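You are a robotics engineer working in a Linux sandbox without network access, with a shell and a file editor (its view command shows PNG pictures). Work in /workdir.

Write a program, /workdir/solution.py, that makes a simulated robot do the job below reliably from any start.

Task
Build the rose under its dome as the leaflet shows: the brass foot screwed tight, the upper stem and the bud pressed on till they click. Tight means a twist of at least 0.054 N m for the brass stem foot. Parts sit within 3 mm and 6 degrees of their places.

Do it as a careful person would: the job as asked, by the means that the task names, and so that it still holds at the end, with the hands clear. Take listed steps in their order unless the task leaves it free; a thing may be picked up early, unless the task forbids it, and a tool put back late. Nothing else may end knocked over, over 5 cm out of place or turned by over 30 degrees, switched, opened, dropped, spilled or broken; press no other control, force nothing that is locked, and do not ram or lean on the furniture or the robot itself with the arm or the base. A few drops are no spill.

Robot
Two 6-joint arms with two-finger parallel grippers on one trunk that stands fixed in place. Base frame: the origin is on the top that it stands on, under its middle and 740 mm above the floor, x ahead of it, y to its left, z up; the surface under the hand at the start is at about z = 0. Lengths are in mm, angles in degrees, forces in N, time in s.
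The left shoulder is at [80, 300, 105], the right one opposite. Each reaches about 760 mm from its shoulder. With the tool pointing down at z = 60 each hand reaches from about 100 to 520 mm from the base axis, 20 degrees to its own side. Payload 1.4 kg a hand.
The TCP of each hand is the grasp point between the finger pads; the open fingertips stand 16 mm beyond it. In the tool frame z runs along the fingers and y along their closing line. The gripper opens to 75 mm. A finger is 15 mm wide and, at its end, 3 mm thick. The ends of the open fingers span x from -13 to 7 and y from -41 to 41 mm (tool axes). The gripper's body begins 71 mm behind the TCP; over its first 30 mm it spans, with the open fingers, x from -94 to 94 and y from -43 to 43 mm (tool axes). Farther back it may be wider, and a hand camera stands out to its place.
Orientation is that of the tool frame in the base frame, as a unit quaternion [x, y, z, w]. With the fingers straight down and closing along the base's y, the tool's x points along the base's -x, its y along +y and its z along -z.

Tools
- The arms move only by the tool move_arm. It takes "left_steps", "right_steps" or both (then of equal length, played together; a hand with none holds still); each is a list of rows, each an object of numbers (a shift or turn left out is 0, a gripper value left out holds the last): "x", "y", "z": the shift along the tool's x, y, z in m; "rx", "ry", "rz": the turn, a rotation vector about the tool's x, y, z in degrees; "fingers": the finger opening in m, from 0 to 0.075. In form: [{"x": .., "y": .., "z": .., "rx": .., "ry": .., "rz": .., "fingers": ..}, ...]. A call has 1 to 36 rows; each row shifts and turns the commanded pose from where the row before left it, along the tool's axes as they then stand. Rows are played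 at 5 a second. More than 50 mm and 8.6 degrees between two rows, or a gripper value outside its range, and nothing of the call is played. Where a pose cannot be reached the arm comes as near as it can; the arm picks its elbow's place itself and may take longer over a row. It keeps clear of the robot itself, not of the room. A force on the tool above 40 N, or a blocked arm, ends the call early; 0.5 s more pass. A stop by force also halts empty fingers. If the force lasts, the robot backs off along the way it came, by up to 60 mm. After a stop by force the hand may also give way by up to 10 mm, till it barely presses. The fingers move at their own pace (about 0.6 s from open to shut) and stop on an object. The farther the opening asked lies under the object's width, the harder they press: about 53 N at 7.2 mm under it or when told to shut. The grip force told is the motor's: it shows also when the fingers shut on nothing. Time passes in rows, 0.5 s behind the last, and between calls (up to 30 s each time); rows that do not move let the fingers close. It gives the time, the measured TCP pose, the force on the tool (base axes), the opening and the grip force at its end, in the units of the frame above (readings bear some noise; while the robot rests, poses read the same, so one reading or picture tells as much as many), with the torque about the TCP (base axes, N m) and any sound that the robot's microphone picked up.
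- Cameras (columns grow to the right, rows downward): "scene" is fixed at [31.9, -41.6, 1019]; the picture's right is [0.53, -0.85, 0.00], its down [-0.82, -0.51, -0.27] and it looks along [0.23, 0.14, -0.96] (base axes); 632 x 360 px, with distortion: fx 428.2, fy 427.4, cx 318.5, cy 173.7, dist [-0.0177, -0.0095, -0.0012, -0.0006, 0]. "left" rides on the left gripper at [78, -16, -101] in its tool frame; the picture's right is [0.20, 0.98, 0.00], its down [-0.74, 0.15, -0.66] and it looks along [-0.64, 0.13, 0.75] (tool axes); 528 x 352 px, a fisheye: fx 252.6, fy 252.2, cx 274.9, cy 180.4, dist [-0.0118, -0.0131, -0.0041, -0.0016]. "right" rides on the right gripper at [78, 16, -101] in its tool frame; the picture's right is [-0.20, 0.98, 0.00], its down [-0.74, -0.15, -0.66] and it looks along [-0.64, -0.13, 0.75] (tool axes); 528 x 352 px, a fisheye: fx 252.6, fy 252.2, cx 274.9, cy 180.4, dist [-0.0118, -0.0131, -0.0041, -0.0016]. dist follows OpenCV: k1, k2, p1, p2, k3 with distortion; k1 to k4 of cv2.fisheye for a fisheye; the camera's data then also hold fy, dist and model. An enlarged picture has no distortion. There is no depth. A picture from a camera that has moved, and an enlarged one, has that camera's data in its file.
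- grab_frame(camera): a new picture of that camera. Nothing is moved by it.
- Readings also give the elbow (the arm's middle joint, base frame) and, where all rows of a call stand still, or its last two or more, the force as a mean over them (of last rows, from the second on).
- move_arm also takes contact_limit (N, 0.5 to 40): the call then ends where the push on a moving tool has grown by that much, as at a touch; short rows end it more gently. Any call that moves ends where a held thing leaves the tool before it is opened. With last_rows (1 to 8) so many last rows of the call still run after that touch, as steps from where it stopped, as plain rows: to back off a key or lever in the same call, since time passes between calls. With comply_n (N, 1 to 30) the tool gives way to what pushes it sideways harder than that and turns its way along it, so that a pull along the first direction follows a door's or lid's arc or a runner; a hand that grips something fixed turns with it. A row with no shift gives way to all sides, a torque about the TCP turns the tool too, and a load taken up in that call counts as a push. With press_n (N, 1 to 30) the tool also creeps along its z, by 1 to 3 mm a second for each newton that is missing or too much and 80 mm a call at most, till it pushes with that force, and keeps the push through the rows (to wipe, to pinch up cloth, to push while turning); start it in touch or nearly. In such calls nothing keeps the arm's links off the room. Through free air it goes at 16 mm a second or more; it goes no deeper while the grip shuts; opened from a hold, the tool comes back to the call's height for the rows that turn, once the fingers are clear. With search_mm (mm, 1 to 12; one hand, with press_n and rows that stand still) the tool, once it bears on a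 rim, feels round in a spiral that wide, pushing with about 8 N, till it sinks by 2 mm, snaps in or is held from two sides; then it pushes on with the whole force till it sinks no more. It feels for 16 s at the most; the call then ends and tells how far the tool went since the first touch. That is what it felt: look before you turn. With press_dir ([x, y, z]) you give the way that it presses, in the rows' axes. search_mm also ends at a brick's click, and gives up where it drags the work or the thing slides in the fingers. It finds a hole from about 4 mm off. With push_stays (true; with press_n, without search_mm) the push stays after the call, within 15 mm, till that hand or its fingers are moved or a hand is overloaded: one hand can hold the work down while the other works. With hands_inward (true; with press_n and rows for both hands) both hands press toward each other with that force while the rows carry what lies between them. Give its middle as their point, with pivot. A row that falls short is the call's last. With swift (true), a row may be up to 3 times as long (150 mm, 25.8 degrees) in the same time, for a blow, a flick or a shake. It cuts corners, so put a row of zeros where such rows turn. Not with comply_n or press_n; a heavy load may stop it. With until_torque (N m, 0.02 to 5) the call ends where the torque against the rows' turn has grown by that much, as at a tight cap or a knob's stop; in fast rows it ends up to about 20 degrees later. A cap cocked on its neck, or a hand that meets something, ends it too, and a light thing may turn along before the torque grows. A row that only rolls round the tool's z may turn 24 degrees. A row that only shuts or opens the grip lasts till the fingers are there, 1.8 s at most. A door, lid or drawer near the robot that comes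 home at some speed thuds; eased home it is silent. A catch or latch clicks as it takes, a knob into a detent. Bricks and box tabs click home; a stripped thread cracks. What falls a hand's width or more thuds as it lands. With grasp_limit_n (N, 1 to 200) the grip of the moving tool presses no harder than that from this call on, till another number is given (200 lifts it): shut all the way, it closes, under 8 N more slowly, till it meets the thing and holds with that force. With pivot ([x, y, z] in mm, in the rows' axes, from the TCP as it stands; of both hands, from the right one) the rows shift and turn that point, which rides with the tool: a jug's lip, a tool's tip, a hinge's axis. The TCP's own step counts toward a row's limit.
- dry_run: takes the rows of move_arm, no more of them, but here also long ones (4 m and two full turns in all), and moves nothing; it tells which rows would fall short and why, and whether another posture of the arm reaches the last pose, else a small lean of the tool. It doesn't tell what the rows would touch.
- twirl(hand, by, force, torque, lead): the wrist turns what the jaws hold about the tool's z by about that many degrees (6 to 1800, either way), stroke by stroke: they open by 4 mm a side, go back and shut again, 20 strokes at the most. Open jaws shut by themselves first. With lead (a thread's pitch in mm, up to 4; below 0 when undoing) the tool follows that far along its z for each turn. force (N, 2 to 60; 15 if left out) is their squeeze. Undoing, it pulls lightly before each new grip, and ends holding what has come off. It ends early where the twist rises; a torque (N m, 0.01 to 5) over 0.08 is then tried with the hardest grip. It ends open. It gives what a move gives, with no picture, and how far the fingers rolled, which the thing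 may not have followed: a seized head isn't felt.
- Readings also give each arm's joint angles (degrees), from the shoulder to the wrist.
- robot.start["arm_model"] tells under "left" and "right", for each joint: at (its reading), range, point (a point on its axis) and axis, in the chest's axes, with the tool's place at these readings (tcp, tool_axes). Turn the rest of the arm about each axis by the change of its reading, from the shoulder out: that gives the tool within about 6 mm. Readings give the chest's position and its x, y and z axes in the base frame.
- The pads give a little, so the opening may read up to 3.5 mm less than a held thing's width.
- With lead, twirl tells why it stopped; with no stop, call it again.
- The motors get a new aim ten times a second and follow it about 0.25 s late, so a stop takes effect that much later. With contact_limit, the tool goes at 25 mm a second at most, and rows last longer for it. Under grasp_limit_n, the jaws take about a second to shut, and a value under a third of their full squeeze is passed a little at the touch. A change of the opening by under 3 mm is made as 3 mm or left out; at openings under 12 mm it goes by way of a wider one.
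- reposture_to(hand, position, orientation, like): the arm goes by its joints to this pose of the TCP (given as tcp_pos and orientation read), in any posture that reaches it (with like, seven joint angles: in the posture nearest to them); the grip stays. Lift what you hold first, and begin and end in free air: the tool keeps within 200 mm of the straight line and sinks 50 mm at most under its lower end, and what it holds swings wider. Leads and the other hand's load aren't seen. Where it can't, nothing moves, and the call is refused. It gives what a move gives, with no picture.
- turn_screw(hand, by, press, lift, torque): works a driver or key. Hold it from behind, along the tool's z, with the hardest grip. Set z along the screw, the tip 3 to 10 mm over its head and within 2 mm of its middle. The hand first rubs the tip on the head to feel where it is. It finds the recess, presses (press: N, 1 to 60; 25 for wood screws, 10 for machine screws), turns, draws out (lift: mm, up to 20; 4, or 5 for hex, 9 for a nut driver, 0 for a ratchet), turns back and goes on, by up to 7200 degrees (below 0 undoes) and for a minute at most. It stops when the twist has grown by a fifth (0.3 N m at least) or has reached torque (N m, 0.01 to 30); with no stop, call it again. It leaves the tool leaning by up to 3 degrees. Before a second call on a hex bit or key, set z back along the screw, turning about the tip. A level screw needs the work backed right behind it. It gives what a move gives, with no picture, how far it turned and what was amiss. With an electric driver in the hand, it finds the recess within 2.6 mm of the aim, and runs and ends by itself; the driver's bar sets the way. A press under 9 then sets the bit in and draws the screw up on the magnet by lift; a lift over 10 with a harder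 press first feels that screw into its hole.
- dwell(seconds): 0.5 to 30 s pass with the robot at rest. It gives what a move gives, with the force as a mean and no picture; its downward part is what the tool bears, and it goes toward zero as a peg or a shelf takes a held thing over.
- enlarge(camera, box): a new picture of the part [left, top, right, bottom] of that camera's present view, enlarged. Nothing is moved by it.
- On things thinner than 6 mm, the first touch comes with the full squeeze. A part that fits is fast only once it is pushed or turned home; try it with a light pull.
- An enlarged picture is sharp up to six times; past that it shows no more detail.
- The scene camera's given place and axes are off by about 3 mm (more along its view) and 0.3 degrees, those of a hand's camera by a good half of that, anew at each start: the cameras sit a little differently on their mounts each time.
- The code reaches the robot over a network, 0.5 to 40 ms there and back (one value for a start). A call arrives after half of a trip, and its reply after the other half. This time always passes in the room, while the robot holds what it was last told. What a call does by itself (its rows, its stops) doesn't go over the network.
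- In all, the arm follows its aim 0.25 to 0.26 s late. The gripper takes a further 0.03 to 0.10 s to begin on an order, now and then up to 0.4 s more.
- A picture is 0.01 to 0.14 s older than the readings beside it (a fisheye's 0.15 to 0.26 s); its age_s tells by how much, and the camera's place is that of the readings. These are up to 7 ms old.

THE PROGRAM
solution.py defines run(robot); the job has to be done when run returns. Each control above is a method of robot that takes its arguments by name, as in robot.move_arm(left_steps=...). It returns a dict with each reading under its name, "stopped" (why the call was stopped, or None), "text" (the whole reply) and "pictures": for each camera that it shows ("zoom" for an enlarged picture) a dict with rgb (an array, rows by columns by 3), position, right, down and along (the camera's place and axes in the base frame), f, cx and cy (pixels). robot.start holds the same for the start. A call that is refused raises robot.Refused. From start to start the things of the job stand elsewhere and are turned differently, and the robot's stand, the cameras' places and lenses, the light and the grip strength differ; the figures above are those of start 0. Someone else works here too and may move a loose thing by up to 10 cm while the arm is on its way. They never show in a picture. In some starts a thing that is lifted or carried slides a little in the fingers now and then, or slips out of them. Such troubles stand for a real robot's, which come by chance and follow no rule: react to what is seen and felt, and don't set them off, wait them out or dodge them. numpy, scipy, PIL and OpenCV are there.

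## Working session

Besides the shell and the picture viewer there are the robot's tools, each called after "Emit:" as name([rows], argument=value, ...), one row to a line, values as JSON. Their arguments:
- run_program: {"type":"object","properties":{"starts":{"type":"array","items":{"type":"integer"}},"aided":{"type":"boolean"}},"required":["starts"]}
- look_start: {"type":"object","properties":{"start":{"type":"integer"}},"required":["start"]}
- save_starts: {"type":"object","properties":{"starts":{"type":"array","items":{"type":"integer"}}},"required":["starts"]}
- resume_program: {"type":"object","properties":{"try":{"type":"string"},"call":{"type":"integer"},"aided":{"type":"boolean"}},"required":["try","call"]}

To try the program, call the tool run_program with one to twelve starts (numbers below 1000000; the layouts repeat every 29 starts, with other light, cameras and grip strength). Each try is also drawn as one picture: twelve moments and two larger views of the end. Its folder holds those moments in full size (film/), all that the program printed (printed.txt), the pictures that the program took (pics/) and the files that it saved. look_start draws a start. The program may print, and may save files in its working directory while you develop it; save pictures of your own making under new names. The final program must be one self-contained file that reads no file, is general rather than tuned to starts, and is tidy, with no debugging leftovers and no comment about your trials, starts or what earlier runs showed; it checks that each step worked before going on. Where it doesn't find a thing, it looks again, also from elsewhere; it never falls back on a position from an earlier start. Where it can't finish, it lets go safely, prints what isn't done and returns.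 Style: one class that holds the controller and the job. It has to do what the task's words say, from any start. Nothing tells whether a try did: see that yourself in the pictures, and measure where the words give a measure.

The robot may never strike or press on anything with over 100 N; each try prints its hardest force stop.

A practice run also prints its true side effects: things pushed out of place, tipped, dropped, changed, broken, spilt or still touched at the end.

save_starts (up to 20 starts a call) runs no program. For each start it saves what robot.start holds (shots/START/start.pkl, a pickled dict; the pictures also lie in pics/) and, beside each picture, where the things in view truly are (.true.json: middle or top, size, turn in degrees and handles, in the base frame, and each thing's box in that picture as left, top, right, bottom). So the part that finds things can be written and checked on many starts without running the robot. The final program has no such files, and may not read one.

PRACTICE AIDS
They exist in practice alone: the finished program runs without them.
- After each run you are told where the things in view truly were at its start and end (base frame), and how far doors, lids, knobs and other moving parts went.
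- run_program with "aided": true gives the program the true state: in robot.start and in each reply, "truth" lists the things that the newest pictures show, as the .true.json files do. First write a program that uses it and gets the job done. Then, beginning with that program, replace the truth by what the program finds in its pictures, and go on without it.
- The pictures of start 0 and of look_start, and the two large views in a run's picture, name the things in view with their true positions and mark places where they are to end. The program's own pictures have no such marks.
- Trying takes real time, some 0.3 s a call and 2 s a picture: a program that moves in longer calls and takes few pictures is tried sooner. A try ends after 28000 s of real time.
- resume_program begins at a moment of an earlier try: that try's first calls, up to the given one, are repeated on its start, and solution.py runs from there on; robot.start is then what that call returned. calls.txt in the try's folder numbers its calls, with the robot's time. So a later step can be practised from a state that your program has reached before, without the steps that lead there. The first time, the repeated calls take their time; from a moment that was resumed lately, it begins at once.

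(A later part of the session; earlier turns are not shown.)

```bash
cd /workdir && cat src/c_vision.py
```

```text
def contour(profile, eye, step):
    """Edges of a solid of revolution that show from the eye: points, tangents, normals, is-silhouette."""
    profile = np.asarray(profile, float)
    d = np.diff(profile, axis=0)
    normal = unit(np.c_[d[:, 1], -d[:, 0]])
    distance, heading, rows = np.hypot(eye[0], eye[1]) + 1e-9, np.arctan2(eye[1], eye[0]), []
    for i, ((r, h), (nr, nz)) in enumerate(zip(profile, normal)):
        grazing = (r - nz * (eye[2] - h) / nr) / distance if abs(nr) > 1e-6 else 2
        if abs(grazing) < 1:
            n = max(1, round(norm(d[i]) / step))
            side = profile[i] + np.outer((np.arange(n) + 0.5) / n, d[i])
            for a in (np.arccos(grazing), -np.arccos(grazing)):
                rows.append(np.c_[side, np.tile([a, -nz, nr, 0, nr, nz, 1], (n, 1))])
        if i and r > 0:
            n = max(8, int(2 * np.pi * r / step))
            a = (np.arange(n) + 0.5) * 2 * np.pi / n
            before, after = [m[0] * (distance * np.cos(a) - r) + m[1] * (eye[2] - h) > 0 for m in normal[i - 1:i + 1]]
            rim = (before != after) & (d[i - 1, 0] * d[i, 1] > d[i - 1, 1] * d[i, 0])
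            crease = before & after & (normal[i - 1] @ normal[i] < 0.9)
            mean = unit(normal[i - 1] + normal[i])
            rows.append(np.c_[np.tile([r, h], (n, 1)), a, np.tile([0, 0, 1, *mean], (n, 1)), rim][rim | crease])
    r, h, a, tr, tz, ta, nr, nz, rim = np.concatenate(rows).T
    c, s = np.cos(a + heading), np.sin(a + heading)
    points = np.c_[r * c, r * s, h]
    seen = ~hidden(profile, points, eye)
    tangents, normals = np.c_[tr * c - ta * s, tr * s + ta * c, tz], np.c_[nr * c, nr * s, nz]
    return points[seen], tangents[seen], normals[seen], rim[seen] > 0


def strung(corners, step):
    """Edges along a polygon, in the same form."""
    corners = np.asarray(corners, float)
    ends = np.r_[0, np.cumsum(norm(np.diff(corners, axis=0)))]
    count = 1 + int(ends[-1] / step)
    at = (np.arange(count) + 0.5) * ends[-1] / count
    k = np.searchsorted(ends, at) - 1
    tangents = unit(corners[k + 1] - corners[k])
    return corners[k] + (at - ends[k])[:, None] * tangents, tangents, np.cross(tangents, UP), np.ones(count, bool)


def hidden(profile, points, eye):
    """Which points the solid of revolution hides from the eye."""
    profile = np.asarray(profile, float)
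    span = max(np.ptp(profile[:, 1]), 2 * profile[:, 0].max())
    along = points[:, None] + unit(eye - points)[:, None] * (span * np.linspace(0.08, 1, 40) ** 2)[:, None]
    r, h = np.hypot(along[..., 0], along[..., 1]), along[..., 2]
    inside = np.zeros(r.shape, bool)
    for (r0, h0), (r1, h1) in zip(profile, profile[1:]):
        if h0 != h1:
            t = (h - h0) / (h1 - h0)
            inside ^= (t >= 0) & (t < 1) & (r < r0 + t * (r1 - r0) - 0.05 * np.sign(h1 - h0))
    return inside.any(1)


def project(view, points):
    """Pixels of points of the base frame, in a pinhole or a fisheye picture."""
    X = (points - view.pose[:3, 3]) @ view.pose[:3, :3]
    if view.dist is None:
        scale = 1 / np.maximum(X[..., 2], 1)
    else:
        r = np.hypot(X[..., 0], X[..., 1]) + 1e-9
        a = np.arctan2(r, X[..., 2])
        scale = a * np.polyval([*view.dist[::-1], 1], np.minimum(a, 1.4) ** 2) / r
    return view.centre + view.f * X[..., :2] * scale[..., None]


def sample(image, pixels, outside=0):
    pixels = np.clip(pixels, -9999, 9999).astype(np.float32)
    return cv2.remap(image, pixels[..., 0], pixels[..., 1], cv2.INTER_LINEAR, borderValue=outside)


def visible(view, pixels):
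    return sample(view.free, pixels[None])[0] > 0.99 if len(pixels) else np.zeros(0, bool)


def cover(view, points, rim=2):
    """Marks what the hull of the points hides in the picture."""
    ahead = (points - view.pose[:3, 3]) @ view.pose[:3, 2] > 5
    if ahead.sum() > 2:
        hull = cv2.convexHull(np.clip(project(view, points[ahead]), -9999, 9999).astype(np.int32))
        cv2.fillConvexPoly(view.free, hull, 0)
        cv2.polylines(view.free, [hull], True, 0, 2 * rim + 1)


def mask_fingers(view, tool, opening, within=np.inf):
    for finger in apply(tool, finger_points(opening)):
        for k in range(len(finger) - 1):
            if norm(finger[k] - view.pose[:3, 3]).min() < within:
                cover(view, finger[k:k + 2].reshape(-1, 3), 2 + int(view.f / 120))


def mask_part(view, name, T):
    for radius, bottom, top in PARTS[name].hull:
        cover(view, apply(T, np.r_[ring(radius + 1, bottom, 16), ring(radius + 1, top, 16)]))


def outline(view, shape, T, spacing):
    """The edges of a shape at pose T: points, their pixels, outward directions there, is-silhouette."""
    eye = apply(inverse(T), view.pose[:3, 3])
    step = spacing * norm(eye - [0, 0, shape.middle]) / view.f
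    edges = [strung(corners, step) for corners in shape.wires]
    if shape.profile is not None:
        round_edges = contour(shape.profile, eye, step)
        edges.append([a[round_edges[0][:, 2] <= shape.regular] for a in round_edges])
    points, tangents, normals, rim = map(np.concatenate, zip(*edges))
    points, tangents, normals = apply(T, points), tangents @ T[:3, :3].T, normals @ T[:3, :3].T
    pixels = project(view, points)
    across = unit(project(view, points + 0.05 * tangents) - pixels)[:, ::-1] * [1, -1]
    across *= np.where(((project(view, points + 0.05 * normals) - pixels) * across).sum(1) < 0, -1, 1)[:, None]
    return points, pixels, across, rim


def edge_maps(image, free, blur=1.5):
    """How clearly each pixel lies on an edge, for eight directions."""
    gx, gy = cv2.Sobel(image, cv2.CV_32F, 1, 0) / 8, cv2.Sobel(image, cv2.CV_32F, 0, 1) / 8
    xx, xy, yy = [(a * b).sum(2) for a, b in ((gx, gx), (gx, gy), (gy, gy))]
    maps = []
    for a in np.arange(8) * np.pi / 8:
        c, s = np.cos(a), np.sin(a)
        share = (c * c * xx + 2 * c * s * xy + s * s * yy) / (xx + yy + 0.01)
        maps.append(cv2.GaussianBlur((share ** 4).astype(np.float32), (0, 0), blur))
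    maps = np.array(maps)
    return (maps - maps.mean()) * (free > 0.99)


def edge_votes(maps, pixels, across, reach):
    """Mean edge strength under an outline for every second shift within reach."""
    direction = np.round(np.arctan2(across[:, 1], across[:, 0]) * 8 / np.pi).astype(int) % 8
    votes = np.zeros((reach + 1, reach + 1), np.float32)
    for (u, v), k in zip(np.round(pixels).astype(int) - reach, direction):
        i, j = max(0, (1 - v) // 2), max(0, (1 - u) // 2)
        if i <= reach and j <= reach:
            patch = maps[k, v + 2 * i:v + 2 * reach + 1:2, u + 2 * j:u + 2 * reach + 1:2]
            votes[i:i + patch.shape[0], j:j + patch.shape[1]] += patch
    return votes / max(len(pixels), 1)


def search(view, shape, guesses, reach, keep):
    """Shifts each guessed pose across the picture; gives the poses that lie best on edges."""
    if view.edges is None:
        view.edges = edge_maps(view.image, view.free)
    found = []
    for T in guesses:
        depth = (apply(T, [0, 0, shape.middle]) - view.pose[:3, 3]) @ view.pose[:3, 2]
        span = int(np.clip(reach * view.f / depth, 2, 160))
        _, pixels, across, _ = outline(view, shape, T, 5)
        votes = edge_votes(view.edges, pixels, across, span)
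        v, u = np.nonzero(votes == cv2.dilate(votes, np.ones((5, 5))))
        for k in np.argsort(-votes[v, u])[:keep]:
            by = np.array([2 * u[k] - span, 2 * v[k] - span]) * depth / view.f
            found.append((votes[v[k], u[k]], shifted(T, view.pose[:3, :2] @ by)))
    return [T for _, T in sorted(found, key=lambda item: -item[0])[:keep]]


def edges_near(image, pixels, across, reach):
    """Offsets and strengths of the edges met on a short line across each outline point."""
    steps = np.arange(-reach - 1, reach + 1.01, 0.5)
    lines = pixels[:, None] + steps[:, None] * across[:, None]
    aside = (across[:, ::-1] * [-1, 1])[:, None]
    values = sum(sample(image, lines + k * aside) for k in (-1.5, 0, 1.5)) / 3
    slope = norm(values[:, 2:] - values[:, :-2])
    a, b, c = slope[:, :-2], slope[:, 1:-1], slope[:, 2:]
    offsets = steps[2:-2] + np.clip(0.25 * (a - c) / np.minimum(a - 2 * b + c, -1e-9), -0.5, 0.5)
    return offsets, np.where((b >= a) & (b > c), b * b / (b * b + 0.25 ** 2), 0)


def refine(views, shape, T, prior, spread, widths=(5, 3, 2, 1.2, 0.8, 0.8)):
    """Pulls the outline onto the edges of the pictures, held by a prior pose and its covariance.

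    Gives the pose, the share of the outline that found an edge, and the share that is in view."""
    centre, firmness = np.array([0, 0, shape.middle]), np.eye(7) / shape.vague ** 2
    firmness[:6, :6] = inverse(spread)
    for width in widths:
        middle, parts = apply(T, centre), []
        for view in views:
            points, pixels, across, _ = outline(view, shape, T, 3)
            seen = visible(view, pixels)
            if seen.sum() >= 12:
                points, pixels, across = points[seen], pixels[seen], across[seen]
                slope = np.stack([((project(view, points + 0.01 * e) - pixels) * across).sum(1) / 0.01
                                  for e in np.eye(3)], 1)
                arms = points - middle
                parts.append((np.c_[slope, np.radians(np.cross(arms, slope)), (arms * slope).sum(1) / 100],
                              *edges_near(view.image, pixels, across, int(2.5 * width + 2))))
        if not parts:
            return SimpleNamespace(pose=T, quality=0, shown=0)
        J, offsets, strengths = map(np.concatenate, zip(*parts))
        pull = firmness @ np.r_[apply(prior, centre) - middle, rotvec(prior[:3, :3] @ T[:3, :3].T), 0]
        x = np.zeros(7)
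        for _ in range(5):
            match = strengths * np.exp(-0.5 * ((offsets - (J @ x)[:, None]) / width) ** 2)
            total = match.sum(1)
            weight = total / (total + 0.15) * np.minimum(total, 1) / (1.5 * max(width, 1)) ** 2
            H = J.T @ (J * weight[:, None]) + firmness
            x = np.linalg.solve(H, J.T @ (weight * (match * offsets).sum(1) / (total + 1e-9)) + pull)
        R = rotation(x[3:6]) @ T[:3, :3]
        T = pose(R, middle + x[:3] - R @ centre)
    return SimpleNamespace(pose=T, quality=match.max(1).mean(), shown=seen.mean())


def covariance(across, along, tilt, spin=1., R=np.eye(3)):
    """Spread of a pose: shifts across and along the z of the frame R, turns off and about it."""
    A = np.kron(np.eye(2), R) * [across, across, along, tilt, tilt, spin]
    return A @ A.T


def locate(view, shape, guesses, spread, reach, prior=None, keep=3):
    """The best fit of a shape within reach of the guessed poses."""
    fits = [refine([view], shape, T, T if prior is None else prior, spread)
            for T in search(view, shape, guesses, reach, keep)]
    return max(fits, key=lambda fit: fit.quality)


def colours(image, free=1.):
    """How surely each pixel is green, red and brass."""
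    level = np.log(image ** 2 + 6)
    a, b = level[..., 1] - level[..., 0], level[..., 1] - level[..., 2]

    def above(value, softness):
        return np.clip(0.5 + value / softness, 0, 1)

    return np.array([above(a + 0.02, 0.1) * above(a + b - 0.48, 0.3), above(-a - 0.75, 0.3) * above(0.35 - b, 0.2),
                     above(-a - 0.06, 0.1) * above(b + 0.6 * a - 0.48, 0.2)]) * (free > 0.99)


def silhouette(view, shape, T):
    """The colours that a part at pose T would show, in a picture a quarter the size."""
    drawn, points = np.zeros(view.free[2::4, 2::4].shape, np.uint8), apply(T, shape.patches)
    pixels = np.clip(4 * project(view, points) - 8, -99999, 99999).astype(np.int32)
    for k in np.argsort(-norm(points.mean(1) - view.pose[:3, 3])):
        cv2.fillConvexPoly(drawn, cv2.convexHull(pixels[k]), shape.paints[k], shift=4)
    return drawn


def read_colours(view, known):
    """Notes the picture's colours, a quarter the size; -1 where it is masked or shows one of the known parts."""
    sure = colours(view.image[2::4, 2::4])
    view.paints = np.where(view.free[2::4, 2::4] > 0.99, (sure.argmax(0) + 1) * (sure.max(0) > 0.5), -1)
    for name, T in known.items():
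        if name in LOOSE:
            drawn = cv2.dilate(silhouette(view, PARTS[name], T), np.ones((7, 7)))
            view.paints[(drawn > 0) & (drawn == view.paints)] = -1


def likeness(views, shape, T, level=0.):
    """How well a part's silhouette matches the colours in and round it, and the shift that would centre it.

    The greater level is, the less that shift goes up or down."""
    scores, A, b = [], np.diag([0.02, 0.02, 0.02 + level]), np.zeros(3)
    for view in views:
        ray = apply(T, [0, 0, shape.middle]) - view.pose[:3, 3]
        scale = max(ray @ view.pose[:3, 2], 20) / view.f * 4
        drawn = silhouette(view, shape, T)
        near = cv2.dilate(drawn, np.ones((1 + 2 * int(8 / scale),) * 2)) > 0
        mine, seen = drawn * (view.paints >= 0), view.paints * (near & (view.paints > 0))
        counts = np.bincount((4 * mine + seen).ravel(), minlength=16).reshape(4, 4)
        same, either = np.diag(counts)[1:], (counts.sum(0) + counts.sum(1) - np.diag(counts))[1:]
        scores.append((same / (either + 12)) @ either ** 0.7 / ((either ** 0.7).sum() + 1e-9))
        if mine.any() and seen.any():
            shift = view.pose[:3, 1::-1] @ (np.argwhere(seen).mean(0) - np.argwhere(mine).mean(0)) * scale
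            across = np.eye(3) - np.outer(unit(ray), unit(ray))
            A, b = A + across, b + across @ shift
    return np.mean(scores), np.linalg.solve(A, b)


def hovering(shape, T, floor):
    """How far a part's lowest point is above the floor, which gives its height for any points."""
    points = apply(T, shape.patches.reshape(-1, 3))
    return (points[:, 2] - floor(points)).min()


def centred(views, shape, T, floor=None):
    """Draws a silhouette onto the colours near it, along the floor if that is given; gives likeness and pose."""
    for _ in range(6 if floor else 3):
        shift = likeness(views, shape, T, 50 if floor else 0)[1]
        T = shifted(T, shift)
        drop = hovering(shape, T, floor) if floor else 0
        T = shifted(T, -drop * UP)
        if norm(shift) + abs(drop) < 0.3:
            break
    return likeness(views, shape, T)[0], T


def nestled(views, shape, T, reach=1.):
    """Shifts and turns a silhouette step by step as long as its likeness grows."""
    best, centre = likeness(views, shape, T)[0], pose(None, [0, 0, shape.middle])
    for size in reach * np.array([1, 1, 0.5, 0.5, 0.25, 0.25]):
        for step in np.r_[np.eye(6), -np.eye(6)] * [3, 3, 3, 12, 12, 12] * size:
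            moved = shifted(T @ centre @ pose(rotation(step[3:])) @ inverse(centre), step[:3])
            score = likeness(views, shape, moved)[0]
            if score > best + 0.002:
                best, T = score, moved
    return best, T


def judged(views, name, fit):
    """A fit with its likeness and a score of both edges and colours."""
    fit.name, fit.likeness = name, likeness(views, PARTS[name], fit.pose)[0]
    fit.score = fit.likeness + 0.7 * fit.quality
    return fit


def fit_part(view, name, T, prior, spread, reach):
    """The best fit of a part near the pose T, or None if the picture doesn't show it there."""
    shape = PARTS[name]
    if name == 'dome':
        centre, leans = pose(None, shape.middle * UP), np.transpose(grid(*[(0, -2.5, 2.5, -5, 5)] * 2, [0]))
        fit = locate(view, DOME_BRASS, T @ centre @ pose(rotation(leans)) @ inverse(centre), spread, reach + 6, prior, 4)
        knob = refine([view], DOME_KNOB, fit.pose, fit.pose, covariance(0.5, 0.5, 0.1), (1.2, 0.8))
        return fit if max(fit.quality, (fit.quality + knob.quality) / 2) > 0.4 else None
    if name == 'leaf':
        rolls = np.arange(-60, 60, 6)
        matches = [centred([view], shape, T @ pose(turn(2, roll)))[0] + 0.06 * (roll == 0) for roll in rolls]
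        T, prior = [U @ pose(turn(2, rolls[np.argmax(matches)])) for U in (T, prior)]
    guesses = search(view, shape, [T], reach, 2) + [centred([view], shape, T)[1]]
    fits = [judged([view], name, refine([view], shape, guess, prior, spread)) for guess in guesses]
    if max(fit.quality for fit in fits) < 0.45:
        guess = nestled([view], shape, guesses[-1], 0.6)[1]
        fits.append(judged([view], name, refine([view], shape, guess, guess, spread)))
    fit = max(fits, key=lambda fit: fit.score)
    return fit if fit.quality > 0.5 or (fit.score > 0.73 and fit.quality > 0.22) else None


def identify(views, names, place, floor=None):
    """The fit of whichever of these parts lies at a place, in whatever pose, and its lead over any other pose."""
    rough = [(*centred(views, PARTS[name], T, floor), name) for name in names for T in rest_poses(name, place)]
    rough.sort(key=lambda item: -item[0])
    level = [item for item in rough[3:] if item[2] == rough[0][2] and tilt_of(item[1]) < 1]
    fits = []
    for _, T, name in rough[:3] + level[:1]:
        shape = PARTS[name]
        guesses = [T, T, nestled(views, shape, T)[1], *search(views[0], shape, [T], 5, 1)]
        for guess, slack in zip(guesses, (1, 3, 3, 3)):
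            spread, widths = covariance(3, slack, 1.3 * slack, 5), (3 * slack, 2 * slack, 3, 2, 1.5, 1.2)
            fit = judged(views, name, refine(views, shape, guess, guess, spread, widths))
            afloat = abs(hovering(shape, fit.pose, floor)) if floor else 0
            fit.score += 0.04 * (tilt_of(fit.pose) < 8) - 0.012 * np.clip(afloat, 2, 9)
            fits.append(fit)
    best = max(fits, key=lambda fit: fit.score)
    rivals = [fit.score for fit in fits if angle_between(fit.pose[:3, 2], best.pose[:3, 2]) > 25]
    return best, best.score - max(rivals, default=0)


def map_points(height):
    x, y = np.meshgrid(np.arange(*AREA[0], CELL), np.arange(*AREA[1], CELL))
    return np.dstack([x, y, np.full(x.shape, height)])


def top_view(view, height):
    """The picture as a map of the level plane at that height (rows along y, columns along x), and its free part."""
    pixels = project(view, map_points(height))
    return sample(view.image, pixels), cv2.erode(sample(view.free, pixels), np.ones((3, 3)))


def fused(views, height, paint):
    """The mean of the maps that paint makes of the pictures' top views; near and steep views count most."""
    total, seen = 0, 0.01
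    for view in views:
        image, free = top_view(view, height)
        ray = view.pose[:3, 3] - map_points(height)
        weight = (free > 0.99) * (300 * np.maximum(ray[..., 2], 0) / norm(ray) ** 2) ** 2
        total, seen = total + paint(image, free) * weight, seen + weight
    return (total / seen).astype(np.float32)


def map_peaks(score, count, gap):
    """Places (x, y) and heights of the highest peaks of a map, at least gap apart."""
    score, places = score.astype(np.float32), []
    for _ in range(count):
        v, u = np.unravel_index(score.argmax(), score.shape)
        places.append((np.array([AREA[0][0] + CELL * u, AREA[1][0] + CELL * v]), score[v, u]))
        cv2.circle(score, (int(u), int(v)), int(gap / CELL), -1e9, -1)
    return places


def outline_votes(maps, corners):
    """Mean edge strength under a flat polygon, for each cell of the map as its origin."""
    points, tangents = strung(corners, 7)[:2]
    steps = np.round(points[:, :2] / CELL).astype(int)
    pad, (rows, columns) = abs(steps).max(), maps.shape[1:]
    padded = np.pad(maps, ((0, 0), (pad, pad), (pad, pad)))
    return sum(padded[round(a / 22.5) % 8, v:v + rows, u:u + columns]
               for (u, v), a in zip(steps + pad, heading_of(tangents) + 90)) / len(steps)


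def best_placing(maps, corners, yaws, allowed=1):
    """The level pose at which a polygon lies best on the edges of a map, and how well."""
    found = [(*map_peaks(outline_votes(maps, corners @ turn(2, yaw).T) * allowed, 1, 0)[0], yaw) for yaw in yaws]
    place, strength, yaw = max(found, key=lambda item: item[1])
    return pose(turn(2, yaw), [*place, 0]), strength
```

```bash
cd /workdir && cat lg.sh; ls runs | tail -8; grep -v "settle\|watch\|calibration" runs/052_start96/dev.log | cut -c1-200 | sed -n '/^ *2[0-9][0-9] /p' | head -50; cat x24.py; cat lab.py
```

```text
#!/bin/bash
# lg.sh run [from to] : main events
f=$(ls -d /workdir/runs/$1)/dev.log
if [ -z "$2" ]; then grep -E "checkpoint|TROUBLE|STOP|lift|parking|meeting|screwing|seated|lowered|heard|tight True|END|gripped (moss|leaf|stem|cup|bud|dome)" $f | cut -c1-${W:-130}
else awk -v a=$2 -v b=$3 '$1>=a && $1<=b' $f | grep -v -E "${X:-watch|settle}" | cut -c1-${W:-170}; fi
051_start61
051_start63
051_start64
051_start66
051_start94
051_start99
052_start121
052_start96
201   466 gripped moss left 56.50 miss [ 0.04 -0.31  0.3 ]
203   470 load moss left q 0.38 like 0.91 shown 0.81 [348.56 158.14  48.27] tilt 0.95 shift [-0.38 -0.78 -0.5 ] turn 1.12
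215   489 DROP moss [ 68. -40.  23.] 18
215   489 TROUBLE test drop moss 0
234   525 plinth votes moss 0.95 [365.73  13.48  29.  ]
234   525 fallen moss left q 0.49 like 0.56 shown 1.00 [376.46   9.79  17.34] tilt 17.26 shift [ 65.73 -38.68   8.34] turn 17.26
234   525 fallen moss right q 0.49 like 0.56 shown 1.00 [376.46   9.79  17.34] tilt 17.26 shift [ 65.73 -38.68   8.34] turn 17.26
234   525 lift moss left tilt 48 score 4.46 direct False
248   554 measure moss left q 0.37 like 0.75 shown 1.00 [379.7    7.11  14.89] tilt 17.56 shift [ 3.25 -2.68 -2.45] turn 0.41
250   557 measure moss left q 0.35 like 0.76 shown 1.00 [380.37   5.93  14.47] tilt 17.09 shift [ 0.67 -1.18 -0.42] turn 0.58
258   576 gripped moss left 55.50 miss [-0.23 -0.8   0.96]
260   580 load moss left q 0.45 like 0.87 shown 0.75 [379.67   7.87  58.09] tilt 17.60 shift [-1.26  1.21  1.03] turn 0.54
260   580 TROUBLE no place to put the moss ring down
260   580 TROUBLE no place to put the moss ring down
260   580 TROUBLE no place to put the moss ring down
260   580 TROUBLE no place to put the moss ring down
260   580 TROUBLE no place to put the moss ring down
260   580 TROUBLE no place to put the moss ring down
260   580 TROUBLE no place to put the moss ring down
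260   580 TROUBLE no place to put the moss ring down
260   580 TROUBLE no place to put the moss ring down
260   580 TROUBLE no place to put the moss ring down
260   580 TROUBLE no place to put the moss ring down
260   580 TROUBLE no place to put the moss ring down
260   580 TROUBLE no place to put the moss ring down
260   580 TROUBLE no place to put the moss ring down
260   580 TROUBLE no place to put the moss ring down
260   580 TROUBLE no place to put the moss ring down
266   595 END []
def run(robot):
    b=RoseBuilder(robot); rng=np.random.default_rng(int(abs(robot.start['left_tcp_pos'][0])*10))
    drops={'moss':[18],'foot':[22,0],'leaf':[14,0],'stem':[25],'cup':[9,0],'bud':[22,0],'dome':[]}
    old=RoseBuilder.mount_load
    def mount_load(self,hand,spun):
        n=self.held[hand].name
        if not drops[n]: return old(self,hand,spun)
        off=drops[n].pop(0)*turn(2,rng.uniform(0,360))[:,0]
        self.lookout(OTHER[hand]); self.go_to(hand,shifted(self.tool_for(hand,self.seat(n,PARTS[n].entry+16),spun),off))
        if not off.any(): self.align(hand,hand,spun,PARTS[n].entry+3,0.67)
        self.held[hand]=None; self.grip(hand,min(75,PARTS[n].grip.width+25)); self.call('dwell',seconds=2); self.glance(hand)
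        t=self.truth[n]; self.note('DROP',n,np.array(t['centre'])-self.truth['plinth']['centre']*np.array([1,1,0]),t['tilt'],level=0)
        raise RuntimeError('test drop %s %d'%(n,len(drops[n])))
    RoseBuilder.mount_load=mount_load
    b.run()
# offline helpers: the program's source plus loaders for saved views
import sys,os,json,glob,builtins
sys.path.insert(0,'/workdir'); import build
_src=build.source().replace("open('dev.log','w')","open('/workdir/tmp/dev.log','w')"); exec(compile(_src,'solution','exec'))
from PIL import Image
def rundir(n,s=None): return sorted(glob.glob('/workdir/runs/%03d_start%s'%(n,'*' if s is None else s)))[0]
def views(d,kind=None,calls=None):
    out=[]; pics=[(f,json.load(open(f))) for f in sorted(glob.glob(d+'/pics/*.json'),key=lambda f:int(os.path.basename(f).split('_')[0])) if 'true' not in f and not os.path.basename(f).startswith('000')]
    for f in sorted(glob.glob(d+'/view*.pk')):
        v=pickle.load(open(f,'rb'))
        while pics:
            pf,c=pics.pop(0)
            if abs(c['f']-v['f'])<1e-6 and abs(c['cx']-v['centre'][0])<1e-6: break
        if kind and (v['dist'] is None)!=(kind=='zoom') or calls is not None and v['call'] not in calls: continue
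        c['rgb']=np.array(Image.open(pf.replace('.json','.png')).convert('RGB')); w=RoseBuilder.picture_view(c,v['pose']); vars(w).update(v); w.rgb=c['rgb']; w.file=pf
        mask_fingers(w,w.tool,w.opening); out.append(w)
    return out
def overlay(view,items=(),sc=1,gain=True):
    im=view.image**2 if not hasattr(view,'rgb') else view.rgb.astype(float); im=np.clip(im*(min(3,150/np.percentile(im,70)) if gain else 1),0,255).astype(np.uint8); im=cv2.resize(im,None,fx=sc,fy=sc,interpolation=cv2.INTER_CUBIC)
    for shape,T in items:
        _,uv,_,rim=outline(view,shape,T,3/sc**.5)
        for (u,v),r in zip((uv+.5)*sc-.5,rim):
            if abs(u)<1e4 and abs(v)<1e4: cv2.circle(im,(int(round(u)),int(round(v))),0,(0,255,255) if r else (255,0,255),-1)
    return im
def tile(ims,cols,w,out='/workdir/tmp/m1.png',labels=None):
    ims=[cv2.resize(i,(w,int(w*i.shape[0]/i.shape[1])),interpolation=cv2.INTER_AREA) for i in ims]; ims=[np.dstack([i]*3) if i.ndim==2 else i for i in ims]; H=max(i.shape[0] for i in ims); M=np.zeros((H*-(-len(ims)//cols),w*cols,3),np.uint8)
    for k,i in enumerate(ims):
        i=i.astype(np.uint8).copy()
        if labels: cv2.putText(i,str(labels[k]),(3,14),0,.5,(255,255,0),1)
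        M[k//cols*H:k//cols*H+i.shape[0],k%cols*w:(k%cols+1)*w]=i
    Image.fromarray(M).save(out)
def tagged(n,name):
    d=rundir(n); tags=pickle.load(open(d+'/tags.pk','rb')); return [v for v in views(d,'zoom') if tags.get(v.call)==name]
def triangulate(vs,px):
    A=np.zeros((3,3));b=np.zeros(3)
    for v,p in zip(vs,px):
        if p is None: continue
        d=v.pose[:3,:3]@unit(np.r_[(np.array(p)-v.centre)/v.f,1]); P=np.eye(3)-np.outer(d,d); A+=P; b+=P@v.pose[:3,3]
    return np.linalg.solve(A,b)
def rectify(v,T,R,h0,h1,sc=10,top=None,step=5):
    e=apply(inverse(T),v.pose[:3,3]); side=unit(np.cross([0,0,1],e))
    r,h=np.meshgrid(np.arange(-R,R,1/sc),np.arange(h1,h0,-1/sc))
    P=r[...,None]*side+h[...,None]*UP if top is None else np.dstack([r,h,0*r+top])
    im=sample(overlay(v),project(v,P@T[:3,:3].T+T[:3,3])).copy(); g=im.copy()
    for x in range(-int(R)//step*step,int(R)+1,step): cv2.line(g,(int((x+R)*sc),0),(int((x+R)*sc),9999),(255,255,255),1); cv2.putText(im,str(x),(int((x+R)*sc),30),0,.4,(255,255,0),1)
    for y in range(int(h0)//step*step,int(h1)+1,step): cv2.line(g,(0,int((h1-y)*sc)),(9999,int((h1-y)*sc)),(255,255,255),1); cv2.putText(im,str(y),(0,int((h1-y)*sc)),0,.4,(255,255,0),1)
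    return cv2.addWeighted(im,.75,g,.25,0)
def joint(vs,Ts,mk,par,free,widths=(4,3,2,1.5,1,1,.8),spread=None):
    """per-view poses (prior: the given ones) + shape parameters"""
    par=dict(par); Ts=list(Ts); P=[T.copy() for T in Ts]; n=len(vs); p0=dict(par)
    for w in widths:
        sh=solid(mk(par)); H=np.zeros((6*n+len(free),)*2); g=np.zeros(len(H)); qs=[]
        for i,v in enumerate(vs):
            T=Ts[i]; mid=apply(T,[0,0,sh.middle]); pts,px,ac,rim=outline(v,sh,T,2); s=visible(v,px); pts,px,ac=pts[s],px[s],ac[s]
            sl=np.stack([((project(v,pts+.01*e)-px)*ac).sum(1)/.01 for e in np.eye(3)],1); J=np.zeros((len(px),len(H))); J[:,6*i:6*i+6]=np.c_[sl,np.radians(np.cross(pts-mid,sl))]
            loc=apply(inverse(T),pts); rh=np.c_[np.hypot(loc[:,0],loc[:,1]),loc[:,2]]; pr=sh.profile; d=np.diff(pr,axis=0)
            t=np.clip(((rh[:,None]-pr[:-1])*d).sum(-1)/((d*d).sum(-1)+1e-9),0,1); k=norm(pr[:-1]+t[...,None]*d-rh[:,None]).argmin(1); t=t[np.arange(len(k)),k][:,None]
            for j,f in enumerate(free):
                dp=(np.array(mk({**par,f:par[f]+.01}),float)-pr)/.01; m=dp[k]*(1-t)+dp[k+1]*t
                J[:,6*n+j]=((np.c_[unit(loc[:,:2])*m[:,:1],m[:,1]]@T[:3,:3].T)*sl).sum(1)
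            off,st=edges_near(v.image,px,ac,int(2.5*w+2)); m=st*np.exp(-.5*(off/w)**2); tot=m.sum(1); wt=tot/(tot+.15)*np.minimum(tot,1)/(1.5*max(w,1))**2
            H+=J.T@(J*wt[:,None]); g+=J.T@(wt*(m*off).sum(1)/(tot+1e-9)); F=inverse(covariance(1,1,.5) if spread is None else spread); qs.append(m.max(1).mean())
            H[6*i:6*i+6,6*i:6*i+6]+=F*4; g[6*i:6*i+6]+=4*F@np.r_[apply(P[i],[0,0,sh.middle])-mid,rotvec(P[i][:3,:3]@T[:3,:3].T)]
        for j,f in enumerate(free): H[6*n+j,6*n+j]+=1; g[6*n+j]+=p0[f]-par[f]
        x=np.linalg.solve(H,g); c=np.array([0,0,sh.middle])
        for i in range(n):
            R=rotation(x[6*i+3:6*i+6])@Ts[i][:3,:3]; Ts[i]=pose(R,apply(Ts[i],c)+x[6*i:6*i+3]-R@c)
        for j,f in enumerate(free): par[f]+=x[6*n+j]
        M=axis_pose(np.mean([T[:3,2] for T in Ts],0),np.mean([T[:3,3] for T in Ts],0)); P=[pose(swing(T[:3,2],M[:3,2])@T[:3,:3],M[:3,3]) for T in Ts]
    print('q',np.array(qs),' '.join('%s=%.2f'%(f,par[f]) for f in free)); print('mean',M[:3,3],M[:3,2],'scatter',np.std([T[:3,3] for T in Ts],0))
    return Ts,par

S39=(29,31,32,33,35,36,37,39,40,41,42,43)
def tagged39(s,name):
    d=rundir(39,s); tags=pickle.load(open(d+'/tags.pk','rb')); return [v for v in views(d,'zoom',[c for c,t in tags.items() if t==name])]
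def load39(s,far=False):
    """builder with the new calibration + all views re-posed"""
    d=rundir(39,s); f=d+'/cp_cal.pk'; b=restore(None,f if os.path.exists(f) and not far else d+'/cp_far.pk'); tags=pickle.load(open(d+'/tags.pk','rb'))
    r=pickle.load(open('/workdir/shots/%d/start.pkl'%(s-29),'rb')); keep=b.readings; b.readings=r; b.first={h:b.joint_readings(h) for h in HANDS}; b.readings=keep
    for g in pickle.load(open('/workdir/tmp/G.pk','rb')):
        if g[0]==s: b.mount[g[1]]=g[2]
    b.calibrate(); vs=views(d)
    for v in vs:
        v.tag=tags.get(v.call); v.pose=b.camera(v.hand,v.links,b.errors[v.hand]); v.tool=b.tool(v.hand,v.links+b.deviation(v.hand,v.links,b.errors[v.hand]))
        v.free[:]=0; v.free[3:-3,3:-3]=1; mask_fingers(v,v.tool,v.opening)
    b.glances=[v for v in vs if v.dist is not None]; b.truth0=b.glances[-1].truth
    return b,vs
def get39(s):
    st,vs=pickle.load(open('/workdir/tmp/s%d.pk'%s,'rb')); b=RoseBuilder.__new__(RoseBuilder); vars(b).update(st)
    for v in vs: v.image=cv2.GaussianBlur(np.sqrt(v.rgb.astype(np.float32)),(0,0),.8); v.free=v.free.astype(np.float32); v.paints=None
    return b,vs
def truth_of(s):
    t={}
    for f in glob.glob('/workdir/shots/%d/pics/*.true.json'%s):
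        d=json.load(open(f))
        for x in (d if isinstance(d,list) else d.get('things',d.get('truth',[]))): t[NAMES.get(x['name'],x['name'])]=x
    return t
def mock(s):
    """builder on a saved start, things from the truth, arms at HOME"""
    b=RoseBuilder(SimpleNamespace(start=pickle.load(open('/workdir/shots/%d/start.pkl'%s,'rb')))); b.truth=truth_of(s); b.true_things(); b.ceiling=0
    for n,t in b.truth.items():
        if n in PARTS:
            c=np.array(t['centre'],float); R=turn(2,t['yaw'])@turn(1,t['tilt']); b.things[n]=pose(R,c-R@[0,0,PARTS[n].middle])
    for h in HANDS: b.read[h]=HOME.copy(); b.readings[h+'_grip_width']=30
    return b
def state(n,s,call):
    """the builder as it was at the last picture up to a call"""
    d=rundir(n,s); cps=sorted((pickle.load(open(f,'rb'))[0],f) for f in glob.glob(d+'/cp_*.pk'))
    b=restore(None,([f for c,f in cps if c<=call] or [cps[0][1]])[-1])
    for f in sorted(glob.glob(d+'/view*.pk')):
        if int(f[-7:-3])<=call:
            v=pickle.load(open(f,'rb')); h=v['hand']; b.read[h]=v['links']; b.aim[h]=v['links']; b.readings[h+'_grip_width']=v['opening']
            b.things,b.held,b.built=v['things'],v['held'],v['built']
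    return b
```

```bash
cd /workdir && grep -E "fallen|plinth votes|DROP|TROUBLE" runs/052_start121/dev.log | cut -c1-170 | awk '$1>900' | head -40
```

```text
976  2033 DROP stem [18. 14. 66.] 0
976  2033 TROUBLE test drop stem 0
993  2070 plinth votes stem 0.13 [320.01 -65.96  69.5 ]
993  2070 fallen stem left q 0.67 like 0.36 shown 1.00 [316.92 -56.19  44.8 ] tilt 0.24 shift [16.89 14.71 35.32] turn 0.27
993  2070 fallen stem right q 0.67 like 0.36 shown 1.00 [316.92 -56.19  44.8 ] tilt 0.24 shift [16.89 14.71 35.32] turn 0.27
1095  2295 TROUBLE the upper stem was not found
1111  2330 plinth votes stem 0.13 [270.   -85.99  89.46]
1111  2330 fallen stem left q 0.27 like 0.39 shown 1.00 [266.1  -82.13  94.7 ] tilt 111.79 shift [-33.93 -11.23  85.22] turn 111.79
1111  2330 fallen stem right q 0.27 like 0.39 shown 1.00 [266.1  -82.13  94.7 ] tilt 111.79 shift [-33.93 -11.23  85.22] turn 111.79
1206  2538 TROUBLE the upper stem was not found
1220  2570 plinth votes stem 0.06 [270.   -80.99  94.46]
1220  2570 fallen stem left q 0.25 like 0.32 shown 1.00 [269.12 -96.54 103.59] tilt 126.01 shift [-30.91 -25.64  94.1 ] turn 126.07
1220  2570 fallen stem right q 0.25 like 0.32 shown 1.00 [269.12 -96.54 103.59] tilt 126.01 shift [-30.91 -25.64  94.1 ] turn 126.07
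1345  2836 TROUBLE the upper stem was not found
1361  2872 plinth votes stem 0.12 [315.01 -35.98  84.52]
1361  2872 fallen stem left q 0.40 like 0.28 shown 1.00 [315.09 -32.92  53.81] tilt 0.56 shift [15.06 37.98 44.33] turn 0.62
1361  2872 fallen stem right q 0.40 like 0.28 shown 1.00 [315.09 -32.92  53.81] tilt 0.56 shift [15.06 37.98 44.33] turn 0.62
1475  3118 TROUBLE the upper stem was not found
1489  3149 plinth votes stem 0.09 [270.   -85.99  94.46]
1489  3149 fallen stem left q 0.25 like 0.25 shown 1.00 [273.53 -88.03  97.67] tilt 127.17 shift [-26.5  -17.13  88.19] turn 127.23
1489  3149 fallen stem right q 0.25 like 0.25 shown 1.00 [273.53 -88.03  97.67] tilt 127.17 shift [-26.5  -17.13  88.19] turn 127.23
1600  3389 TROUBLE the upper stem was not found
1615  3424 plinth votes stem 0.08 [325.01 -70.96  64.49]
1615  3424 fallen stem left q 0.40 like 0.30 shown 1.00 [312.64 -70.89  43.13] tilt 19.23 shift [12.61  0.02 33.65] turn 19.28
1615  3424 fallen stem right q 0.40 like 0.30 shown 1.00 [312.64 -70.89  43.13] tilt 19.23 shift [12.61  0.02 33.65] turn 19.28
1733  3682 TROUBLE the upper stem was not found
1751  3725 plinth votes stem 0.13 [270.   -80.99  94.46]
1751  3725 fallen stem left q 0.31 like 0.35 shown 1.00 [272.1  -81.8   97.27] tilt 127.47 shift [-27.93 -10.89  87.78] turn 127.43
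1751  3725 fallen stem right q 0.31 like 0.35 shown 1.00 [272.1  -81.8   97.27] tilt 127.47 shift [-27.93 -10.89  87.78] turn 127.43
1860  3974 TROUBLE the upper stem was not found
1877  4011 plinth votes stem 0.09 [270.   -80.99  94.46]
1877  4011 fallen stem left q 0.26 like 0.39 shown 1.00 [ 271.1 -102.    94.4] tilt 105.37 shift [-28.93 -31.1   84.92] turn 105.43
1877  4011 fallen stem right q 0.26 like 0.39 shown 1.00 [ 271.1 -102.    94.4] tilt 105.37 shift [-28.93 -31.1   84.92] turn 105.43
1984  4258 TROUBLE the upper stem was not found
2002  4299 plinth votes stem 0.12 [310.01 -40.98  84.52]
2002  4299 fallen stem left q 0.35 like 0.39 shown 1.00 [305.1  -41.42  59.94] tilt 5.30 shift [ 5.07 29.48 50.46] turn 5.36
2002  4299 fallen stem right q 0.35 like 0.39 shown 1.00 [305.1  -41.42  59.94] tilt 5.30 shift [ 5.07 29.48 50.46] turn 5.36
2132  4592 TROUBLE the upper stem was not found
2150  4632 plinth votes stem 0.09 [310.   -40.98  89.52]
2150  4632 fallen stem left q 0.34 like 0.45 shown 1.00 [291.47 -49.75  99.24] tilt 125.75 shift [-8.56 21.16 89.76] turn 125.79
```

```bash
cd /workdir && cat src/a_geometry.py | head -150; cat dev.py; cat x23.py
```

```text
"""Builds the rose under its dome with two soft arms, guided by their hand cameras.

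Lengths are in mm, angles in degrees, forces in N; poses are 4 x 4 matrices in the base frame.
The arms calibrate themselves on the plinth. Every part is modelled as a solid of revolution
whose outline is fitted to enlarged pictures, on the table and again in the hand.
"""
import re
from contextlib import suppress
from copy import copy
from itertools import product
from types import SimpleNamespace

import cv2
import numpy as np
from scipy.optimize import least_squares
from scipy.spatial.transform import Rotation

HANDS = ('left', 'right')
SIDE = {'left': -1, 'right': 1}
OTHER = {'left': 'right', 'right': 'left'}
UP = np.array([0., 0., 1.])
DOWNWARD = np.diag([-1., 1., -1.])

# The arm: joint ranges, and how each joint gives way.
LOWER = np.array([-120, -50, 28, -88, 14, -118.])
UPPER = np.array([120, 118, 158, 88, 166, 118.])
FRICTION = np.array([0.6, 0.6, 1.05, 1.3, 1., 0.8])
SCATTER = np.array([0.1, 0.25, 0.25, 0.14, 0.1, 0.12])
BACKLASH = np.array([0.19, 0.06, 0.06, 0.11, 0.1, 0.])
STIFFNESS = np.array([80., 80., 80., 10., 10., 10.])
LEVERS = np.array([5.5, 6., 5.5, 4., 3., 1.6])
WRIST_TO_TCP = np.array([44., 0., 166.3])
TOOL_AT_ZERO = np.array([[0., 0., 1.], [0., 1., 0.], [-1., 0., 0.]])

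# What the readings don't tell, as usual values and spreads: joint offsets, shift and turn of the camera,
# bending of shoulder, elbow and wrist under weight, shift and lean of the arm's base.
USUAL_ERRORS = np.r_[0.15, 0.3, np.zeros(10), 0.035, 0.04, 0.17, -0.3, 0, -0.4, 0, -0.77]
ERROR_SPREAD = np.r_[0.35, 0.25, 0.25, [2.5] * 3, [0.4] * 3, [0.2] * 3, 0.02, 0.05, 0.15, [1.] * 3, 0.18, 0.25]

# High postures from which a hand's camera overlooks the table.
HOME = np.array([0, -22, 80, 80, 90, -55.])
LOOKOUTS = np.array([(15, -10, 85, 83, 115, -90), (60, -20, 90, 83, 115, -90), (45, -20, 90, 83, 90, 0),
                     (20, -10, 85, 83, 75, 90)], float)

# A finger, slice by slice from its tip: z, x of its back, x of its front, thickness.
FINGER = np.array([(16, -5, 7, 3), (4, -14, 7, 6), (-9, -24, 7, 10), (-20, -33, 7, 13), (-30, -42, 7, 17),
                   (-43, -58, 7, 22), (-51, -77, 7, 26), (-60, -94, 7, 29), (-75, -94, 7, 29)], float)


def unit(v):
    v = np.asarray(v, float)
    return v / (np.linalg.norm(v, axis=-1, keepdims=True) + 1e-12)


def norm(v):
    return np.linalg.norm(v, axis=-1)


def turn(axis, angle):
    """Rotation matrices about the x, y or z axis (0, 1, 2)."""
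    a = np.radians(angle)
    i, j = (axis + 1) % 3, (axis + 2) % 3
    R = np.zeros(np.shape(a) + (3, 3))
    R[..., axis, axis] = 1
    R[..., i, i] = R[..., j, j] = np.cos(a)
    R[..., j, i] = np.sin(a)
    R[..., i, j] = -np.sin(a)
    return R


def rotation(vector):
    return Rotation.from_rotvec(vector, degrees=True).as_matrix()


def rotvec(R):
    return Rotation.from_matrix(R).as_rotvec(degrees=True)


def angle_between(a, b):
    return np.degrees(np.arccos(np.clip((unit(a) * unit(b)).sum(-1), -1, 1)))


def tilt_of(T):
    return angle_between(T[..., :3, 2], UP)


def heading_of(v):
    return np.degrees(np.arctan2(v[..., 1], v[..., 0]))


def swing(a, b):
    """The smallest rotation that takes direction a to direction b."""
    return rotation(unit(np.cross(a, b)) * angle_between(a, b))


def pose(R=None, p=(0, 0, 0)):
    R, p = np.eye(3) if R is None else np.asarray(R), np.asarray(p, float)
    T = np.zeros(np.broadcast_shapes(R.shape[:-2], p.shape[:-1]) + (4, 4))
    T[..., :3, :3], T[..., :3, 3], T[..., 3, 3] = R, p, 1
    return T


def inverse(T):
    return np.linalg.inv(T)


def apply(T, points):
    return np.asarray(points, float) @ np.swapaxes(T[..., :3, :3], -1, -2) + (
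        T[..., None, :3, 3] if np.ndim(points) > 1 else T[..., :3, 3])


def shifted(T, by):
    return pose(None, by) @ T


def backed(T, by):
    """Tool poses drawn back along their fingers."""
    return T @ pose(None, -by * UP)


def ring(radius, height=0., count=48):
    """Corners of a level circle; the last is the first again."""
    return radius * turn(2, np.linspace(0, 360, count + 1))[:, :, 0] + height * UP


def grid(*values):
    """All combinations of the values, one flat array for each."""
    return [g.ravel() for g in np.meshgrid(*[np.asarray(v, float) for v in values], indexing='ij')]


def arm_base(hand):
    return np.array([60., -300. * SIDE[hand], 105.])


def chain(hand, q):
    """Tool pose for joint angles q, with shoulder, elbow, forearm end, wrist and wrist motor."""
    q, side = np.moveaxis(np.asarray(q, float), -1, 0), SIDE[hand]
    R = turn(2, side * q[0])
    shoulder = arm_base(hand) + R @ [20., 0, 0]
    R = R @ turn(1, q[1])
    elbow = shoulder + R @ [0, 0, 264.]
    R = R @ turn(1, q[2] - 90)
    forearm = elbow + R @ [245., 0, 60]
    R = R @ turn(1, q[3])
    wrist = forearm + R @ [74.1, 0, 0]
    motor = wrist + R @ [0, 0, 62.]
    R = R @ turn(2, -side * (q[4] - 90)) @ turn(0, side * q[5]) @ TOOL_AT_ZERO
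    return pose(R, wrist + R @ WRIST_TO_TCP), (shoulder, elbow, forearm, wrist, motor)




# ======== development only ========
import pickle, time, sys, traceback, os
np.set_printoptions(precision=2, suppress=True, linewidth=220)
NAMES = {'round plinth':'plinth','moss ring':'moss','brass stem foot':'foot','leaf trio':'leaf','upper stem':'stem','petal cup':'cup','inner bud':'bud','clear dome':'dome'}
LOG = open('dev.log','w'); COUNT=[0,0]; CALLS=[]
def note(self,*a,level=1):
    s='%3d %5.0f '%(COUNT[0],self.readings.get('clock',0))+' '.join('%.2f'%x if isinstance(x,(float,np.floating)) else str(x) for x in a)
    LOG.write((' ' if level>1 else '')+s+'\n'); LOG.flush()
    if level<1: print(s[:110])
def show(self,view,items=(),label=''):
    im=np.clip(view.image**2*np.where(view.free>0.99,1,.6)[...,None],0,255); im=np.clip(im*min(3,150/np.percentile(im,70)),0,255).astype(np.uint8).copy()
    for shape,T in items:
        try: _,uv,_,rim=outline(view,shape,T,3)
        except Exception: continue
        for (u,v),r in zip(uv,rim):
            if abs(u)<1e4 and abs(v)<1e4: cv2.circle(im,(int(round(u)),int(round(v))),0,(0,255,255) if r else (255,0,255),-1)
    cv2.putText(im,label,(4,im.shape[0]-8),0,.55,(255,255,0),1); COUNT[1]+=1
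    cv2.imwrite('v%04d_%03d_%s.jpg'%(COUNT[0],COUNT[1],label.split(' ')[0]),im[...,::-1],[1,88])
def report(self,what,name,view,fit,T):
    U=T if fit is None else fit.pose
    self.show(view,[(PARTS[name],U)],'%s-%s %s'%(what.split(' ')[0],name,'none' if fit is None else '%.2f %.2f'%(fit.quality,getattr(fit,'likeness',0))))
    self.note(what,name,view.hand,*(['NONE',T[:3,3]] if fit is None else ['q',fit.quality,'like',float(getattr(fit,'likeness',0)),'shown',float(fit.shown),U[:3,3],'tilt',float(tilt_of(U)),'shift',U[:3,3]-T[:3,3],'turn',float(angle_between(U[:3,2],T[:3,2]))]))
RoseBuilder.note=note; RoseBuilder.show=show; RoseBuilder.report=report
_call=RoseBuilder.call
def call(self,tool,**k):
    COUNT[0]+=1; r=_call(self,tool,**k)
    if 'truth' in r or 'truth' in self.readings:
        self.truth={**getattr(self,'truth',{}),**{NAMES.get(t['name'],t['name']):t for t in r.get('truth',[])}}
    extra=[l for l in r['text'].split('\n') if l and l.split(':')[0] not in self.readings and not l.startswith(('clock','chest','truth','left joints','right joints')) and 'times; it has' not in l]
    if extra and tool not in('grab_frame','enlarge'): self.note('TEXT',tool,' | '.join(extra)[:400])
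    return r
RoseBuilder.call=call
_take=RoseBuilder.take
def take(self,*a,**k):
    v=_take(self,*a,**k); v.call=COUNT[0]; v.tool=self.tool(v.hand); v.opening=self.opening(v.hand)
    pickle.dump(dict({a:b for a,b in vars(v).items() if a not in('image','free','edges','paints')},things=dict(self.things),held=dict(self.held),built=list(self.built),board=self.board,truth=getattr(self,'truth',None),errors=self.errors[v.hand]),open('view%04d.pk'%COUNT[0],'wb'))
    return v
RoseBuilder.take=take
def checkpoint(self,name):
    st={a:([] if a=='glances' else b) for a,b in vars(self).items() if a!='robot'}; pickle.dump((COUNT[0],st),open('cp_%s.pk'%name,'wb')); self.note('checkpoint',name,COUNT[0])
RoseBuilder.checkpoint=checkpoint
def restore(robot,path):
    n,st=pickle.load(open(path,'rb')); pm,pv=RoseBuilder.picture_mount,RoseBuilder.__dict__['picture_view']
    RoseBuilder.picture_mount=RoseBuilder.picture_view=lambda *a:None
    b=RoseBuilder(SimpleNamespace(start={**st['readings'],'pictures':dict(left=0,right=0)})); RoseBuilder.picture_mount,RoseBuilder.picture_view=pm,pv
    vars(b).update(st); b.repeats=0; b.robot=robot; COUNT[0]=n; return b
def true_things(self):
    out={}
    for n,t in self.truth.items():
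        c=np.array(t['centre'],float)
        if n in PARTS: out[n]=pose(None,[c[0],c[1],round(t['foot_top_z'][0]/9)*9.]) if t['tilt']<45 else None
        if n=='rose dome board': self.board=pose(turn(2,t['yaw']+90),[c[0],c[1],0])
        if n=='rose dome leaflet': self.leaflet=leaflet_pose(pose(turn(2,t['yaw']+90),[c[0]-96,c[1],0]))
    return out
RoseBuilder.true_things=true_things
MOVES=[]
_follow=RoseBuilder.follow
def follow(self,hand,path,*a,**k):
    dirs=self.lead(hand,path)[1]; q0=self.links(hand); r=_follow(self,hand,path,*a,**k)
    J=jacobian(hand,self.read[hand]); tq=J[:3].T@np.array(self.readings[hand+'_ft_force'])*.057296+J[3:].T@np.array(self.readings[hand+'_moment'])
    MOVES.append(dict(hand=hand,call=COUNT[0],goal=self.as_read(hand,np.array(path[-1])),q0=q0,links=self.links(hand),read=self.read[hand],aim=self.aim[hand],dirs=dirs,tq=tq,n=len(path),bias=self.biased[hand],drag=self.drag[hand],kw=k,held=self.held[hand] and self.held[hand].name))
    return r
RoseBuilder.follow=follow
def tr(b,*ns): return ' '.join('%s %s z%s yaw %s tilt %s;'%(n,b.truth[n]['centre'],b.truth[n]['foot_top_z'],b.truth[n]['yaw'],b.truth[n]['tilt']) for n in ns)
def fresh(b):
    n=RoseBuilder.picture_mount,RoseBuilder.__dict__['picture_view']; RoseBuilder.picture_mount=RoseBuilder.picture_view=lambda *a:None
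    c=RoseBuilder(SimpleNamespace(start={**b.readings,'pictures':dict(left=0,right=0)})); RoseBuilder.picture_mount,RoseBuilder.picture_view=n
    b.drag,b.doubt=c.drag,c.doubt
    for h in HANDS: b.anchor(h)
def warm(b,h,n=8):
    for k in range(n): b.follow(h,np.linspace(b.joints(h),b.joints(h)+(-1)**k*np.array([1,-1,-1,1,1,1.]),3)[1:])
    print(b.drag[h].T)
def run(robot):
    b=restore(robot,'/workdir/runs/049_start70/cp_stem.pk')
    old=RoseBuilder.call
    def call(self,tool,**k):
        r=old(self,tool,**k)
        if 'out of reach' in r['text']: print(r['text'][:900])
        return r
    RoseBuilder.call=call
    b.refresh()
    try: b.advance('stem')
    except RuntimeError as e: print(e)
    q=b.joints('left'); c,r,n=b.spheres('left',q[None],32,None); print(np.c_[c[0],r][n:].round(), b.tool('left')[:3,3], b.read)
```

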